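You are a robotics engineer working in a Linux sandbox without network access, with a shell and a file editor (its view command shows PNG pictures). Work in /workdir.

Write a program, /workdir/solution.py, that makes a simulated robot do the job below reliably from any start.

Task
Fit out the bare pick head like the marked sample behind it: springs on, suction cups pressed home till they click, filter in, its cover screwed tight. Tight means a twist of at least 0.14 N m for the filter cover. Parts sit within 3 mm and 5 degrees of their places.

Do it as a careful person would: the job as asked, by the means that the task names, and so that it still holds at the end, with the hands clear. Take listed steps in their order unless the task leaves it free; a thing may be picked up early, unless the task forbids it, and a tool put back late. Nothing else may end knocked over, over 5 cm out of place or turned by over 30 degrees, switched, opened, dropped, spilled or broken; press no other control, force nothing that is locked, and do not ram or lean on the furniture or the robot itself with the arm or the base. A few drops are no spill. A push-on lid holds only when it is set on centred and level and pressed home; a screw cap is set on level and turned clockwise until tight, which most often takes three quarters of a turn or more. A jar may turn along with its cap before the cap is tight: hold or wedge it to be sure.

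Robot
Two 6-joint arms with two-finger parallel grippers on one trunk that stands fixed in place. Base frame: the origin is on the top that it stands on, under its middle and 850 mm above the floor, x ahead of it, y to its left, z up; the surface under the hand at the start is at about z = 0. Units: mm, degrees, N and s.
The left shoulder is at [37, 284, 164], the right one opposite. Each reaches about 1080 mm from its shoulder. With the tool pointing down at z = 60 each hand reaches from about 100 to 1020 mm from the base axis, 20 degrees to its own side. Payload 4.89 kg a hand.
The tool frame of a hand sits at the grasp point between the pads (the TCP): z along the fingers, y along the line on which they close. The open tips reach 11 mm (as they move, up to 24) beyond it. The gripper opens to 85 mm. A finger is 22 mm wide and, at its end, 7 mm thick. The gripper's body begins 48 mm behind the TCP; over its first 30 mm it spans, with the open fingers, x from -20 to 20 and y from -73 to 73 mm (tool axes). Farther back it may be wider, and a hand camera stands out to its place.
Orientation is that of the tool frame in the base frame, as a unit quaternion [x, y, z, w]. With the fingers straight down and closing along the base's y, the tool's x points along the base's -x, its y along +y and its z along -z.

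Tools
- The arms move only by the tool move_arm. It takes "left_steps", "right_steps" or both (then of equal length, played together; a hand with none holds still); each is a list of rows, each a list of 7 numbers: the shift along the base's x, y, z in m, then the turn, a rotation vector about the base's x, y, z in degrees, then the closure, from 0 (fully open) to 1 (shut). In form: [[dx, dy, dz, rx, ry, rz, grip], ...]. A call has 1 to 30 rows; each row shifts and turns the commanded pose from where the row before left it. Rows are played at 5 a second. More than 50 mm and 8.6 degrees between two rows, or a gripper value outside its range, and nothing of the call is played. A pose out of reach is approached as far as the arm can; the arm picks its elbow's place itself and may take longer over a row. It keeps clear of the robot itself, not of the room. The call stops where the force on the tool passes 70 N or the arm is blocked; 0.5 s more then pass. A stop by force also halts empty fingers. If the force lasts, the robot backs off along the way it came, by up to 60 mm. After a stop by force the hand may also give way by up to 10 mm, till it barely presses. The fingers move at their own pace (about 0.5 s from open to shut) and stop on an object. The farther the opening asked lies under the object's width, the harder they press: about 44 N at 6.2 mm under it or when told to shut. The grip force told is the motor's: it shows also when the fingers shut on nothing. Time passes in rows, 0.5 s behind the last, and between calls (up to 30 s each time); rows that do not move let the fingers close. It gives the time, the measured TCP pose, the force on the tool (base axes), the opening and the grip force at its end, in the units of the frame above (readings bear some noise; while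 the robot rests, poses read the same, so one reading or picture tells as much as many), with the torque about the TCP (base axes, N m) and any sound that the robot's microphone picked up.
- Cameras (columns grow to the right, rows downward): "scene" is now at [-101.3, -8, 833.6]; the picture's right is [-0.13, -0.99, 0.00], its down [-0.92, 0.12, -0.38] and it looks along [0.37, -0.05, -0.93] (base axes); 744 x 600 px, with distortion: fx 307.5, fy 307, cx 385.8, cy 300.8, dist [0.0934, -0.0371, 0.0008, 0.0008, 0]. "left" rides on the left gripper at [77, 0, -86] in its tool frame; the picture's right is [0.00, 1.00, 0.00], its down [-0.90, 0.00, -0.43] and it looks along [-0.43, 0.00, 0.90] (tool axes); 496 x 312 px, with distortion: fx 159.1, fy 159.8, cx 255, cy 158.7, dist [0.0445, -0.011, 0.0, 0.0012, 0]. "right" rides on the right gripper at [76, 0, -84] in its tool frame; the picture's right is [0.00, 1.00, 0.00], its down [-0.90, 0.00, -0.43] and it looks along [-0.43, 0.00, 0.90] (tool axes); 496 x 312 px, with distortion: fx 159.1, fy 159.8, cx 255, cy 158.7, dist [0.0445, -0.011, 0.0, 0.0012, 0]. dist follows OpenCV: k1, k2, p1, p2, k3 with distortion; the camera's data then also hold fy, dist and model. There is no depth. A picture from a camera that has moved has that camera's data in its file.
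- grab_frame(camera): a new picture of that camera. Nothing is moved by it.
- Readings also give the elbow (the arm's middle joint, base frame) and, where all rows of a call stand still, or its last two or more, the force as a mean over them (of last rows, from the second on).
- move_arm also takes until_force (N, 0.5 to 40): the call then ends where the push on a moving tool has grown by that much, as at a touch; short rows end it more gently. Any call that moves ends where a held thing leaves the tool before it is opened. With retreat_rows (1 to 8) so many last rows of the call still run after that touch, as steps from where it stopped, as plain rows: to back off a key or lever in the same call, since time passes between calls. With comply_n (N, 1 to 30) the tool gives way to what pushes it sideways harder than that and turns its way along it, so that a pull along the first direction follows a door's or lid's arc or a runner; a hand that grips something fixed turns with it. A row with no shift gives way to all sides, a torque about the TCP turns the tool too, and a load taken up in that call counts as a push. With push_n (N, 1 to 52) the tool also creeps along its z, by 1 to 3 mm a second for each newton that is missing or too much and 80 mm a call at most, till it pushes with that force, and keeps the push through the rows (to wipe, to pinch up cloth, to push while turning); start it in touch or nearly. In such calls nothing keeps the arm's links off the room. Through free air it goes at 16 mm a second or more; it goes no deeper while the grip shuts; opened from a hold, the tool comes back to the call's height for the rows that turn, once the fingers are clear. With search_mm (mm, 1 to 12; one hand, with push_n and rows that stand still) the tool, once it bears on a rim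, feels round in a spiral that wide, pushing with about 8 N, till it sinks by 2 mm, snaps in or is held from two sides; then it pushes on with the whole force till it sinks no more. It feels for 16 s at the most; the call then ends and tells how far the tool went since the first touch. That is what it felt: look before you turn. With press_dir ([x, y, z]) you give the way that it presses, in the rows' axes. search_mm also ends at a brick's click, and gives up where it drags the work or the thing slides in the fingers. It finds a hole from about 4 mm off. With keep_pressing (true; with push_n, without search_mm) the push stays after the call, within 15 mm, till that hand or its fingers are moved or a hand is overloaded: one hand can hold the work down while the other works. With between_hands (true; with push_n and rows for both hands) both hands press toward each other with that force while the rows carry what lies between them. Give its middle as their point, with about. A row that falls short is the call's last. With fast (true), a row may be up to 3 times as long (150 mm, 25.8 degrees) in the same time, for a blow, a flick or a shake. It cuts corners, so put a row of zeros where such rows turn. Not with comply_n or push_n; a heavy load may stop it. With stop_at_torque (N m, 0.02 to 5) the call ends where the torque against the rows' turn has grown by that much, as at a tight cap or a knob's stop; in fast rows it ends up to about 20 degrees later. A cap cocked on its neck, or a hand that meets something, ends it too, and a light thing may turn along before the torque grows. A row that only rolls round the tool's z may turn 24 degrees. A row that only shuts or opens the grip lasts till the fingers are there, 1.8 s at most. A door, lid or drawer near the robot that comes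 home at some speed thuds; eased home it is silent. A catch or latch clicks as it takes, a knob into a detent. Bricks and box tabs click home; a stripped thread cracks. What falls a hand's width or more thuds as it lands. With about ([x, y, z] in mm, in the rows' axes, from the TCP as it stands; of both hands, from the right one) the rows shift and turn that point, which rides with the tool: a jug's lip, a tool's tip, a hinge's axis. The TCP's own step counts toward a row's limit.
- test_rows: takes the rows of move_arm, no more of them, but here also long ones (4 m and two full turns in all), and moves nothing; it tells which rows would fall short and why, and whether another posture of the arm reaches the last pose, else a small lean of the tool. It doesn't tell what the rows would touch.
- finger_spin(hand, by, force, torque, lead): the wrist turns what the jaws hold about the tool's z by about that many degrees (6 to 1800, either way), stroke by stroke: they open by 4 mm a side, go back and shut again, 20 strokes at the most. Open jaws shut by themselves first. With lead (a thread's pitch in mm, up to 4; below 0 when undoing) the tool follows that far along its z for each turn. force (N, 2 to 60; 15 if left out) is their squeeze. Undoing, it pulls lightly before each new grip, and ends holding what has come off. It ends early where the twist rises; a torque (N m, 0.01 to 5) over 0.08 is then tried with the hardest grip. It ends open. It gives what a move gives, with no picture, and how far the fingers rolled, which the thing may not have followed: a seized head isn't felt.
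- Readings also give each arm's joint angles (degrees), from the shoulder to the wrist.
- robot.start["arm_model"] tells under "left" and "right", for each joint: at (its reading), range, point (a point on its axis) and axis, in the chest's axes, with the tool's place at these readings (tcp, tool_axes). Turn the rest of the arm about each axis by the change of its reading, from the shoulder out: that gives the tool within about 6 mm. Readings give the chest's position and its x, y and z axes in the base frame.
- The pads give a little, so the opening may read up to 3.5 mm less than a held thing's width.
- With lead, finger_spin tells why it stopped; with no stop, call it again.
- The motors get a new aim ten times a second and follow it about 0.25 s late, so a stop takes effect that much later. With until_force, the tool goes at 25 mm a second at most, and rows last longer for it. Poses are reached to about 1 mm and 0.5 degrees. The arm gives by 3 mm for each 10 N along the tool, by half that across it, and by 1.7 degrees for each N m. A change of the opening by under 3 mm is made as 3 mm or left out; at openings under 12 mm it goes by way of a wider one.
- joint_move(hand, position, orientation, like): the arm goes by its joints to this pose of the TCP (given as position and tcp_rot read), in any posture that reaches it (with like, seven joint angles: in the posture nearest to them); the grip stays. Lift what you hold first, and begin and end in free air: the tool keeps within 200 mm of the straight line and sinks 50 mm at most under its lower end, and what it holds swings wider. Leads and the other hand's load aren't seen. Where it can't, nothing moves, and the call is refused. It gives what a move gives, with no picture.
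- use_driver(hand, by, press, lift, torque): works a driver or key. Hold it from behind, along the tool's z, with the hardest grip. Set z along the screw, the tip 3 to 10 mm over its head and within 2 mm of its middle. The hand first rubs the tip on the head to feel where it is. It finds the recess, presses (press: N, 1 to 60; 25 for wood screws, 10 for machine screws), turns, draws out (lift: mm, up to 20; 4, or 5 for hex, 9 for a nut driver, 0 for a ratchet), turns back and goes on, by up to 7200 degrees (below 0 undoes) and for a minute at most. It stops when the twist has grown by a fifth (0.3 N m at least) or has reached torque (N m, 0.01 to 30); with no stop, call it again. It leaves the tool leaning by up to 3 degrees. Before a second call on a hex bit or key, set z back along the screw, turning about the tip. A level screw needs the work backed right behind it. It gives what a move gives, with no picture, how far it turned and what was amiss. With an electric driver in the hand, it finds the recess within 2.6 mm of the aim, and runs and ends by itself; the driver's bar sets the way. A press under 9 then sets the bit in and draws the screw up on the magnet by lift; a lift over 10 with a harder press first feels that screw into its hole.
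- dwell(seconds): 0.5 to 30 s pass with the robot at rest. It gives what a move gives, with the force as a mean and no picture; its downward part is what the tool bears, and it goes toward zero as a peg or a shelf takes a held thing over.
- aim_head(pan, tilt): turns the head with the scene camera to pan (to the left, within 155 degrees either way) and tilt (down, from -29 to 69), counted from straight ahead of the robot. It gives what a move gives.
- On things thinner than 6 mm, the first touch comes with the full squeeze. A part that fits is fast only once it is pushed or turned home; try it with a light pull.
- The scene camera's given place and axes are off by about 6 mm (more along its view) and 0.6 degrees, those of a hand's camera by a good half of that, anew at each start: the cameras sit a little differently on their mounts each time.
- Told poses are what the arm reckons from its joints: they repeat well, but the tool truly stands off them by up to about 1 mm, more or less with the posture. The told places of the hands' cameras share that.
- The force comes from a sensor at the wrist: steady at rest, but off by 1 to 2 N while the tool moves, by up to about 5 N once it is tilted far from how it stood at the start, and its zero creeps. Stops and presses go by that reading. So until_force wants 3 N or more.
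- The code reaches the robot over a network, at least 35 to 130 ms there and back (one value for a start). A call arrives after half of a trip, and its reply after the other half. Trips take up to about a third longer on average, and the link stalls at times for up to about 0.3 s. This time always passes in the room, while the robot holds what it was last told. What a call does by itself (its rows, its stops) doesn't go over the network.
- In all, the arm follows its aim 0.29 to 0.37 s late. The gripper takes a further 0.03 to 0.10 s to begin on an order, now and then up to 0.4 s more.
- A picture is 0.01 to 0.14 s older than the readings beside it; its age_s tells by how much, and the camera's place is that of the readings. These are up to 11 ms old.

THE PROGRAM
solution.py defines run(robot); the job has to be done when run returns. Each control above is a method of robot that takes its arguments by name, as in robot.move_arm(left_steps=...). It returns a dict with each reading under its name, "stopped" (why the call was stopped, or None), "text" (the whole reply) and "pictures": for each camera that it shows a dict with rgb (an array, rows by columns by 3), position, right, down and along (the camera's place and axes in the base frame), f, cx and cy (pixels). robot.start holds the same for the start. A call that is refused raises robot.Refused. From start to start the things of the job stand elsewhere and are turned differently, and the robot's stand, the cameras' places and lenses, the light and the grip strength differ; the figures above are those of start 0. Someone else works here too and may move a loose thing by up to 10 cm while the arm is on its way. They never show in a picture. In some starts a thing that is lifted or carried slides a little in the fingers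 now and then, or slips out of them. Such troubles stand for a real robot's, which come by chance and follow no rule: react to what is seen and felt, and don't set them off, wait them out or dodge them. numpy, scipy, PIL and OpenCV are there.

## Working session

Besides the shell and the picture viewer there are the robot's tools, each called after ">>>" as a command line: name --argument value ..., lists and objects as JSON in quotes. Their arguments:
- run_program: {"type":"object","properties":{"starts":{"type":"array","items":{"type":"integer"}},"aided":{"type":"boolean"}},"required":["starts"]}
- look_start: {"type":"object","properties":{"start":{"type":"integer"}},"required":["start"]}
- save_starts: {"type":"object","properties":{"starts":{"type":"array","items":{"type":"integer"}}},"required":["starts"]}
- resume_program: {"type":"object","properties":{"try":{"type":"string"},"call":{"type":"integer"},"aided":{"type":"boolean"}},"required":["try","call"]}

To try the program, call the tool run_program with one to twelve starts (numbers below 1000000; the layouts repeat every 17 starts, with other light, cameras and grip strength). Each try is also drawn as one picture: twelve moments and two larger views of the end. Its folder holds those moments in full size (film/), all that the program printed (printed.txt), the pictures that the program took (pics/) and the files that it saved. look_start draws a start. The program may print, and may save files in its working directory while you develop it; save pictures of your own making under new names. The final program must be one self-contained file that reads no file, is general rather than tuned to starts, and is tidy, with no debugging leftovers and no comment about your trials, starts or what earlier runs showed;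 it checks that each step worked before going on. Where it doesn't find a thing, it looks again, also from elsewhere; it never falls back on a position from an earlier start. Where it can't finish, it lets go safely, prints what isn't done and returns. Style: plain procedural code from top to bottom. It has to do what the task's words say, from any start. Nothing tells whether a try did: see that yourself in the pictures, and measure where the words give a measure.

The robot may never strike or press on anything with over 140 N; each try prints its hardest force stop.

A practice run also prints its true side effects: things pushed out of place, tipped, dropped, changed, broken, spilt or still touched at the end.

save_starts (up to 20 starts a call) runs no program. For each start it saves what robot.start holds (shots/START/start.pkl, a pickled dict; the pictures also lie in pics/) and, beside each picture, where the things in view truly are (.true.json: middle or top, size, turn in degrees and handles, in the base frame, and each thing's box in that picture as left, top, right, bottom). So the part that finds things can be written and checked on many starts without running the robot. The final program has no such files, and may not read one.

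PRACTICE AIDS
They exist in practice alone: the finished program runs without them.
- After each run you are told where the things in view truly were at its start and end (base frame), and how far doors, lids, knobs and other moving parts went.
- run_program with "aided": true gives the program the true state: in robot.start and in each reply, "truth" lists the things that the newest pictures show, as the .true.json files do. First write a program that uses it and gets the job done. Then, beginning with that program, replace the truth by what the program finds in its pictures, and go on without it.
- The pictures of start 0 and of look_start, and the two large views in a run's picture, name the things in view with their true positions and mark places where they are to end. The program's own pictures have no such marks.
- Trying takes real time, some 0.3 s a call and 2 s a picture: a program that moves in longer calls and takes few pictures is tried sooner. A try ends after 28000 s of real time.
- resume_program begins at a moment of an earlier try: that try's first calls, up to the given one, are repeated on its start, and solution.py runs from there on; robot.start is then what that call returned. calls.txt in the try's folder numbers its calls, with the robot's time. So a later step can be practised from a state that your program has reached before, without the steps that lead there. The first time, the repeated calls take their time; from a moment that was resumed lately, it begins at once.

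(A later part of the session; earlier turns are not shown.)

```bash
cd /workdir && cat > around.py <<'EOF'
import glob,cv2,numpy as np,sys
def grabs(d):
    L=[l.split() for l in open('runs/%s/calls.txt'%d)]
    return [int(l[0]) for l in L if l[3]=='grab_frame']
rows=[]
for d,c in [('064_start121',243),('064_start127',208),('065_start132',253),('065_start134',228)]:
    f=sorted(glob.glob('runs/%s/pics/*.png'%d),key=lambda s:int(s.split('/')[-1].split('_')[0]))
    f=[g for g in f if not g.split('/')[-1].startswith('000')]
    g=grabs(d); i=g.index(c)
    print(d,len(f),len(g))
    ims=[]
    for k in (i,i+1,i+2):
        im=cv2.imread(f[k]); cv2.putText(im,d[-3:]+' call %d '%g[k]+f[k].split('/')[-1],(4,18),0,0.6,(0,255,0),2); ims.append(im)
    rows.append(np.hstack(ims))
cv2.imwrite('view/around.png',np.vstack(rows))
EOF
python around.py; cat runs/064_start120/calls.txt | awk '$1>205&&$1<400{printf "%s%s ", ($4=="grab_frame"? "\n[" $1 "]":""), ($4=="move_arm"? sprintf("%.1f",$2-p):($4=="test_rows"?"t":""));  p=$2}' | awk 'length($0)>14'
```

```text
064_start121 85 85
064_start127 82 82
065_start132 86 86
065_start134 87 87
[213] 5.0 1.1 1.2 1.1 t 3.6 
[220] 0.9 2.4 17.3 1.0 0.9 0.9 0.8 0.9 0.9 0.8 0.9 1.6 17.3 1.0 0.9 0.9 0.9 0.8 0.9 0.9 0.9 1.7 17.3 1.1 0.8 0.9 0.9 0.8 0.9 0.9 0.8 1.6 17.3 1.2 0.9 0.8 0.9 0.9 1.5 17.3 1.1 0.8 0.9 0.9 0.9 0.8 0.9 0.9 1.5 17.3 1.1 0.8 1.6 10.8 2.7 2.6 1.2 0.9 2.1 0.8 1.9 t 1.3 t 2.1 3.1 1.1 1.5 1.2 t 2.3 
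[310] t t t 1.8 
[315] t 4.2 t 5.3 
[338] t 3.5 t 4.8 
[346] 1.0 0.8 4.1 1.7 1.3 1.1 t 2.7 
[355] 0.9 2.2 2.9 2.7 1.5 1.4 1.3 t 1.5 
[371] 4.1 1.7 1.3 1.1 t 2.5 
[378] 0.9 2.1 17.3 1.0 0.9 0.9 0.8 1.7 17.2 1.1 0.9 0.8 0.9 0.9 0.9 0.8 0.9 1.7 17.3 1.0 0.9 
```

View /workdir/view/around.png

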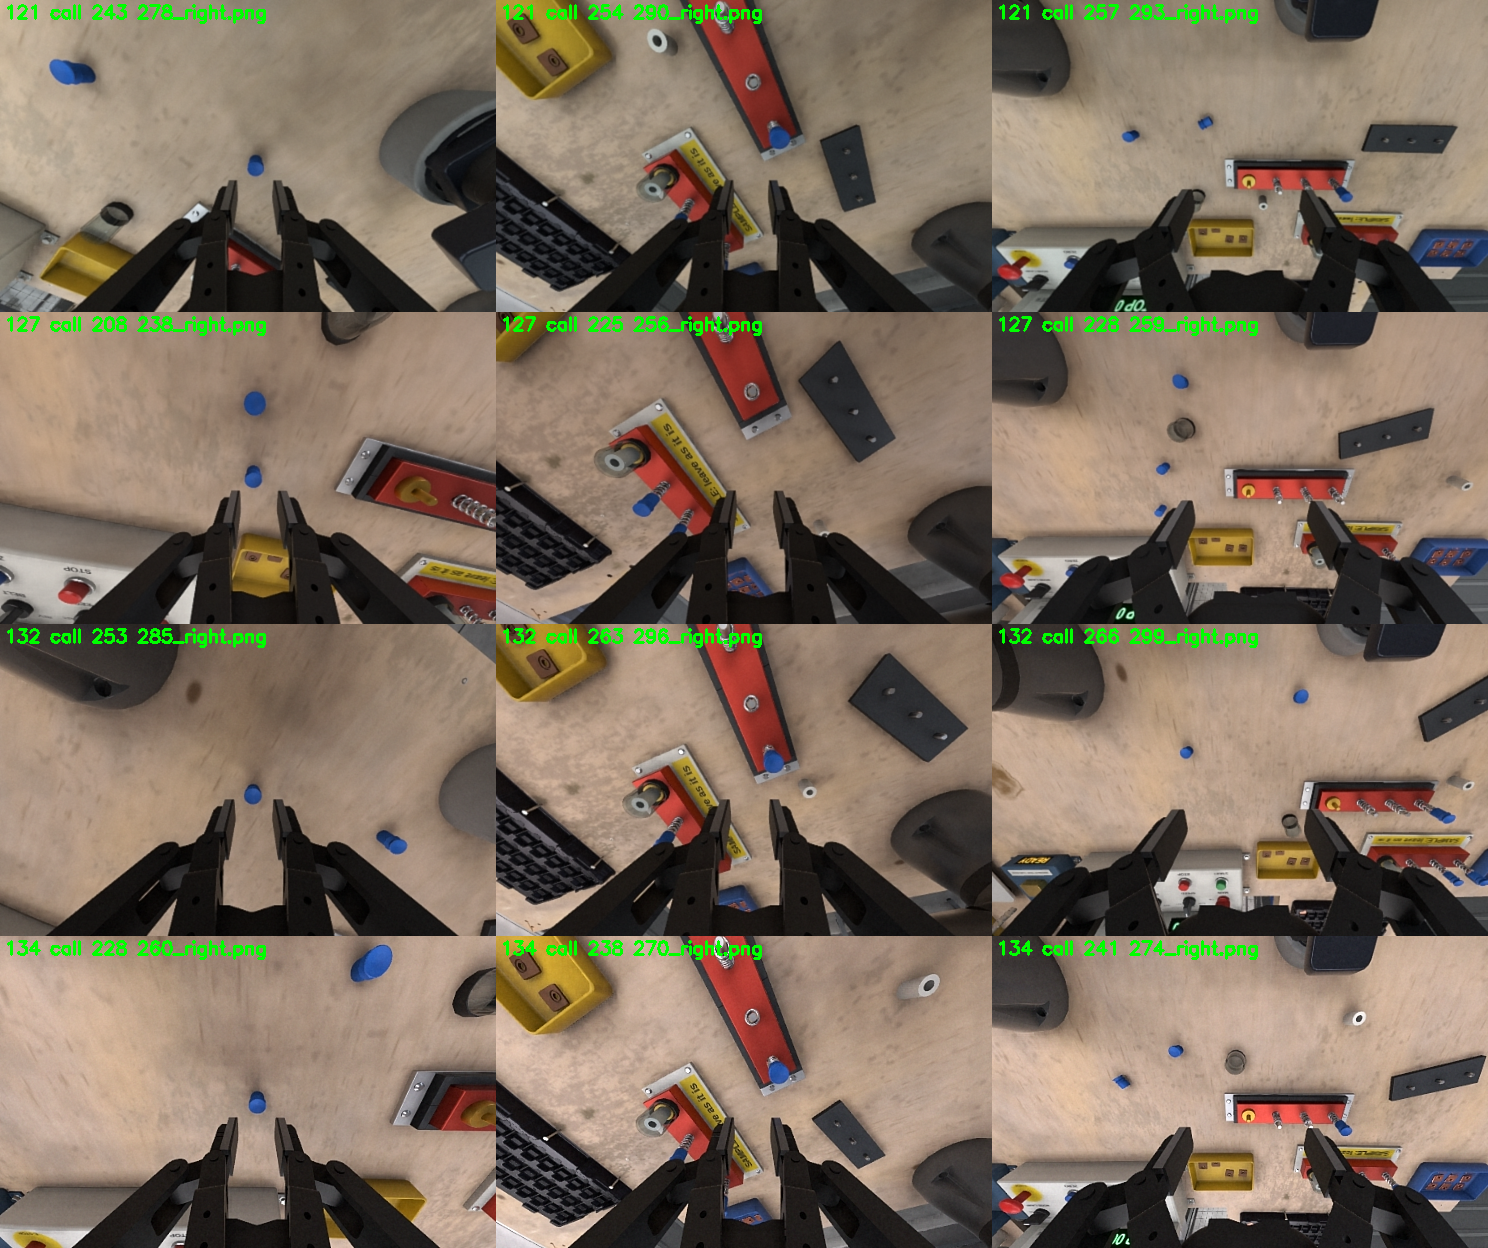

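```bash
cd /workdir && cat > around2.py <<'EOF'
import glob,cv2,numpy as np,sys
def grabs(d):
    L=[l.split() for l in open('runs/%s/calls.txt'%d)]
    return [int(l[0]) for l in L if l[3]=='grab_frame']
ims=[]
for d,c in [('064_start120',213),('064_start120',220),('064_start120',346),('064_start120',355),('064_start120',371),('064_start120',378),('064_start121',210),('065_start134',201),('064_start120',430)]:
    f=sorted(glob.glob('runs/%s/pics/*.png'%d),key=lambda s:int(s.split('/')[-1].split('_')[0]))
    f=[g for g in f if not g.split('/')[-1].startswith('000')]
    g=grabs(d); k=g.index(c)
    im=cv2.imread(f[k])[100:260,175:335]; im=cv2.resize(im,None,fx=3,fy=3,interpolation=cv2.INTER_CUBIC)
    cv2.putText(im,d[-3:]+' call %d '%g[k]+f[k].split('/')[-1],(4,18),0,0.6,(0,255,0),2); ims.append(im)
cv2.imwrite('view/around.png',np.vstack([np.hstack(ims[i:i+3]) for i in range(0,9,3)]))
EOF
python around2.py; sed -n 1180,1222p solution.py; grep -n "^def in_hand" -A12 solution.py;  grep -n "^def sight_head" -A25 solution.py; grep -n "^KINDS" -B12 -A16 solution.py
for r in runs/06[2-5]_start*; do n=$(awk '{d=$2-p; if($4=="move_arm"&&d>16&&d<19)c++; p=$2} END{print c+0}' $r/calls.txt); echo -n "${r##*start}:$n "; done
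```

```text
            moves += 1
            continue
        passed.append(spot)
        for hand in nearest_hands(job, spot):
            work_with(job, hand)
            if not inspect(job, hand, spot):
                continue
            if spot.part is None or spot.part.kind != name:
                break
            if pick(job, hand, spot, grasps_to_fit(job, hand, spot, station)):
                return
            if pick(job, hand, spot, grasps_to_move(job, hand, spot)):
                put_down(job, hand)
                moves += 1
                break
    raise Mishap(f"the {name} cannot be stood upright")


# ---------------------------------------------------------------- fitting the parts

def sight_head(job, hand):
    """The block as this hand sees it from where it is."""
    head, _, share = fit_head([look(job, hand)], job.blocks[hand], [1.5, 1.5, 0, 0.5, 0, 0], np.zeros(6), (3, 1.5, 1.5))
    return head if share > 0.5 else job.blocks[hand]


def press(job, hand, opening, forces, **options):
    """Press straight down, with each force in turn until something has clicked."""
    for force in forces:
        play(job, hand, [[0.0] * 6 + [closure(opening)]] * 10, push_n=force, press_dir=[0.0, 0.0, -1.0], **options)
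        if job.clicked:
            return


def on_pin(job, hand, opening):
    """Whether something stops the held part both ways when it is nudged to and fro."""
    place, axes = pose(job, hand)
    stops = []
    for length in (6.0, -6.0):
        stops.append(shift(job, hand, length * heading(yaw_and_tilt(axes)[0]), opening, 1.0, until_force=3.0))
        shift(job, hand, place - pose(job, hand)[0], opening)
    return all(stops)

810:def in_hand(part, place, axes):
811-    """The part as the closed fingers hold it: its middle in the tool frame, and its lean against the tool."""
812-    yaw, tilt = yaw_and_tilt(axes)
813-    lean = np.degrees(np.arctan2(part.axis @ heading(yaw), part.axis[2]))
814-    return SimpleNamespace(kind=part.kind, middle=(part.middle - place) @ axes * [1, 0, 1], lean=wrap(lean - tilt))
815-
816-
817-def grasps(job, hand, part, room, aside=0.0, higher=0.0, yaws=range(0, 360, 15)):
818-    """Ways to take the part, with the pads set so much aside and higher than is best, as (cost, pose, held part)."""
819-    kind, tilts, options = KINDS[part.kind], (0, 12, -12, 22, -22, 32, -32, 45, 55, 62), []
820-    closed, lying = hand_points(kind.width), abs(part.axis[2]) < 0.5
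821-    points = np.vstack([hand_points(kind.wide), closed[closed[:, 2] > 5.0]])
822-    if lying:
1200:def sight_head(job, hand):
1201-    """The block as this hand sees it from where it is."""
1202-    head, _, share = fit_head([look(job, hand)], job.blocks[hand], [1.5, 1.5, 0, 0.5, 0, 0], np.zeros(6), (3, 1.5, 1.5))
1203-    return head if share > 0.5 else job.blocks[hand]
1204-
1205-
1206-def press(job, hand, opening, forces, **options):
1207-    """Press straight down, with each force in turn until something has clicked."""
1208-    for force in forces:
1209-        play(job, hand, [[0.0] * 6 + [closure(opening)]] * 10, push_n=force, press_dir=[0.0, 0.0, -1.0], **options)
1210-        if job.clicked:
1211-            return
1212-
1213-
1214-def on_pin(job, hand, opening):
1215-    """Whether something stops the held part both ways when it is nudged to and fro."""
1216-    place, axes = pose(job, hand)
1217-    stops = []
1218-    for length in (6.0, -6.0):
1219-        stops.append(shift(job, hand, length * heading(yaw_and_tilt(axes)[0]), opening, 1.0, until_force=3.0))
1220-        shift(job, hand, place - pose(job, hand)[0], opening)
1221-    return all(stops)
1222-
1223-
1224-def mount(job, hand, station):
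1225-    """Lower the held part over its pin; while it comes down on the pin's end, feel round and try ever farther off."""
24-
25-BLOCK_LENGTH, BLOCK_WIDTH, BLOCK_TOP = 200.0, 44.0, 28.0
26-PLATE_LENGTH, PLATE_WIDTH = 250.0, 62.0
27-BOARD_LENGTH, BOARD_WIDTH, BOARD_TOP = 140.0, 50.0, 8.0
28-PEGS = (-45.0, 0.0, 45.0)
29-SPINDLES, BOSS = (78.0, 26.0, -26.0), -78.0
30-THREAD_PITCH, COVER_TRAVEL = 1.5, 5.0
31-TIGHT = 0.22
32-
33-# For each kind of part: its size, the openings to go round it and to hold it, how far under its top it is held,
34-# the heights of its foot over the block where it meets its pin and where it is home, whether it goes on either
35-# way up, and its half width from foot to top.
36:KINDS = {
37-    "spring": SimpleNamespace(length=30.0, width=13.7, wide=26.0, shut=7.0, hold=7.0, meets=40.0, home=0.0,
38-                              either_way=True, profile=[(-15, 6.8), (15, 6.8)]),
39-    "cup": SimpleNamespace(length=21.0, width=17.0, wide=30.0, shut=5.0, hold=7.0, meets=40.0, home=29.5,
40-                           either_way=False,
41-                           profile=[(-10.5, 7.6), (0.5, 7.6), (1.5, 6.6), (3.5, 8.4), (5.8, 6.6), (10.5, 9.0)]),
42-    "filter": SimpleNamespace(length=26.0, width=18.0, wide=30.0, shut=11.0, hold=8.0, meets=22.0, home=7.0,
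43-                              either_way=True, profile=[(-13, 8.8), (13, 8.8)]),
44-    "cover": SimpleNamespace(length=38.0, width=33.0, wide=46.0, shut=26.0, hold=10.0, meets=33.0, home=5.0,
45-                             either_way=False, profile=[(-19, 16.5), (-9, 16.5), (-8.9, 14.2), (19, 14.2)]),
46-}
47-# A lying part that is taken by its two ends is handled like a short, wide one that stands.
48-ENDWISE = " held by its ends"
49:KINDS.update({name + ENDWISE: SimpleNamespace(length=kind.width, width=kind.length, wide=kind.length + 14.0,
50-                                              shut=kind.length - 5.0, hold=kind.width / 2)
51-              for name, kind in KINDS.items()})
52-
53-
54-class Mishap(Exception):
55-    """A step did not work."""
56-
57-
58-# ---------------------------------------------------------------- the arms
59-
60-def other(hand):
61-    return "right" if hand == "left" else "left"
62-
63-
64-def wrap(angle):
65-    return (angle + 180.0) % 360.0 - 180.0
102:3 103:1 104:0 105:3 106:0 107:0 108:0 109:3 110:0 111:2 112:0 113:0 114:0 115:1 116:0 117:2 118:0 119:1 120:10 121:2 122:0 123:0 124:0 125:0 126:0 127:0 128:0 129:1 130:2 131:0 132:0 133:0 134:2 135:0 
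```

View /workdir/view/around.png

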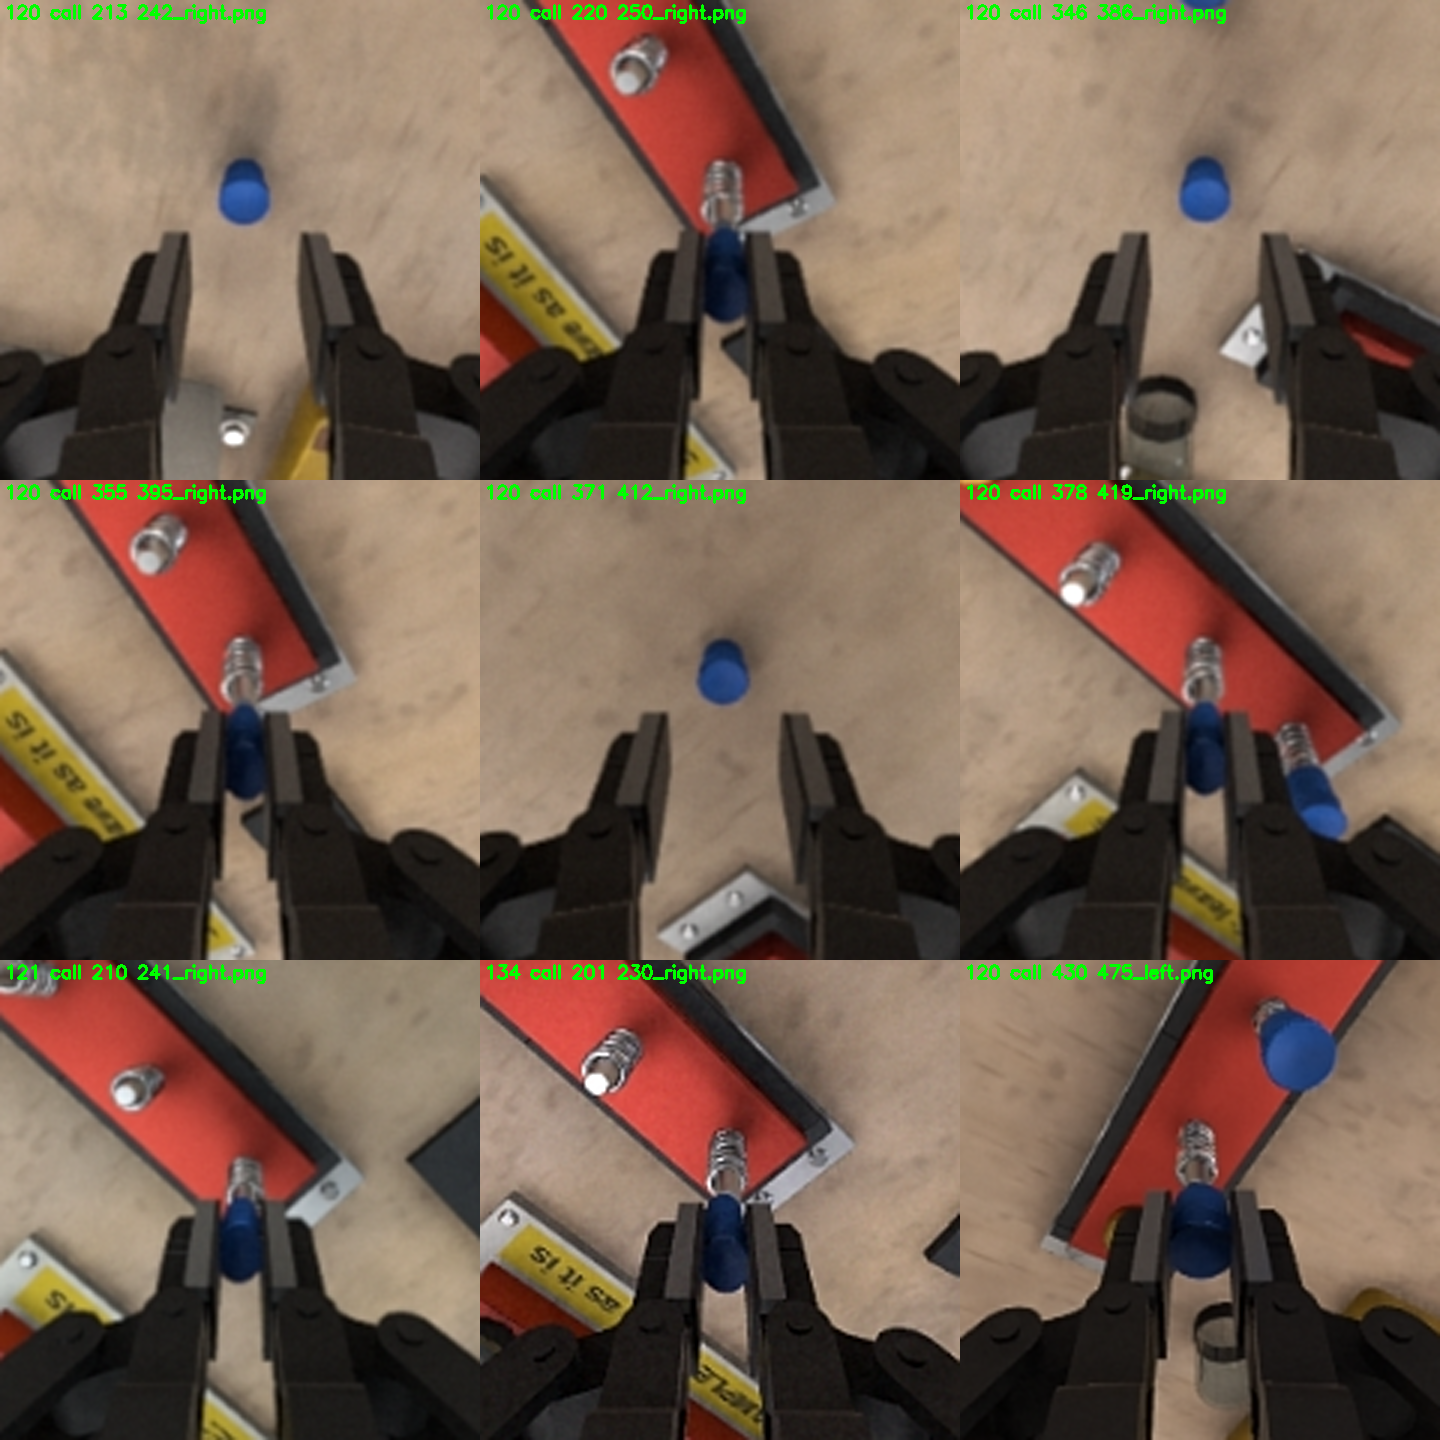

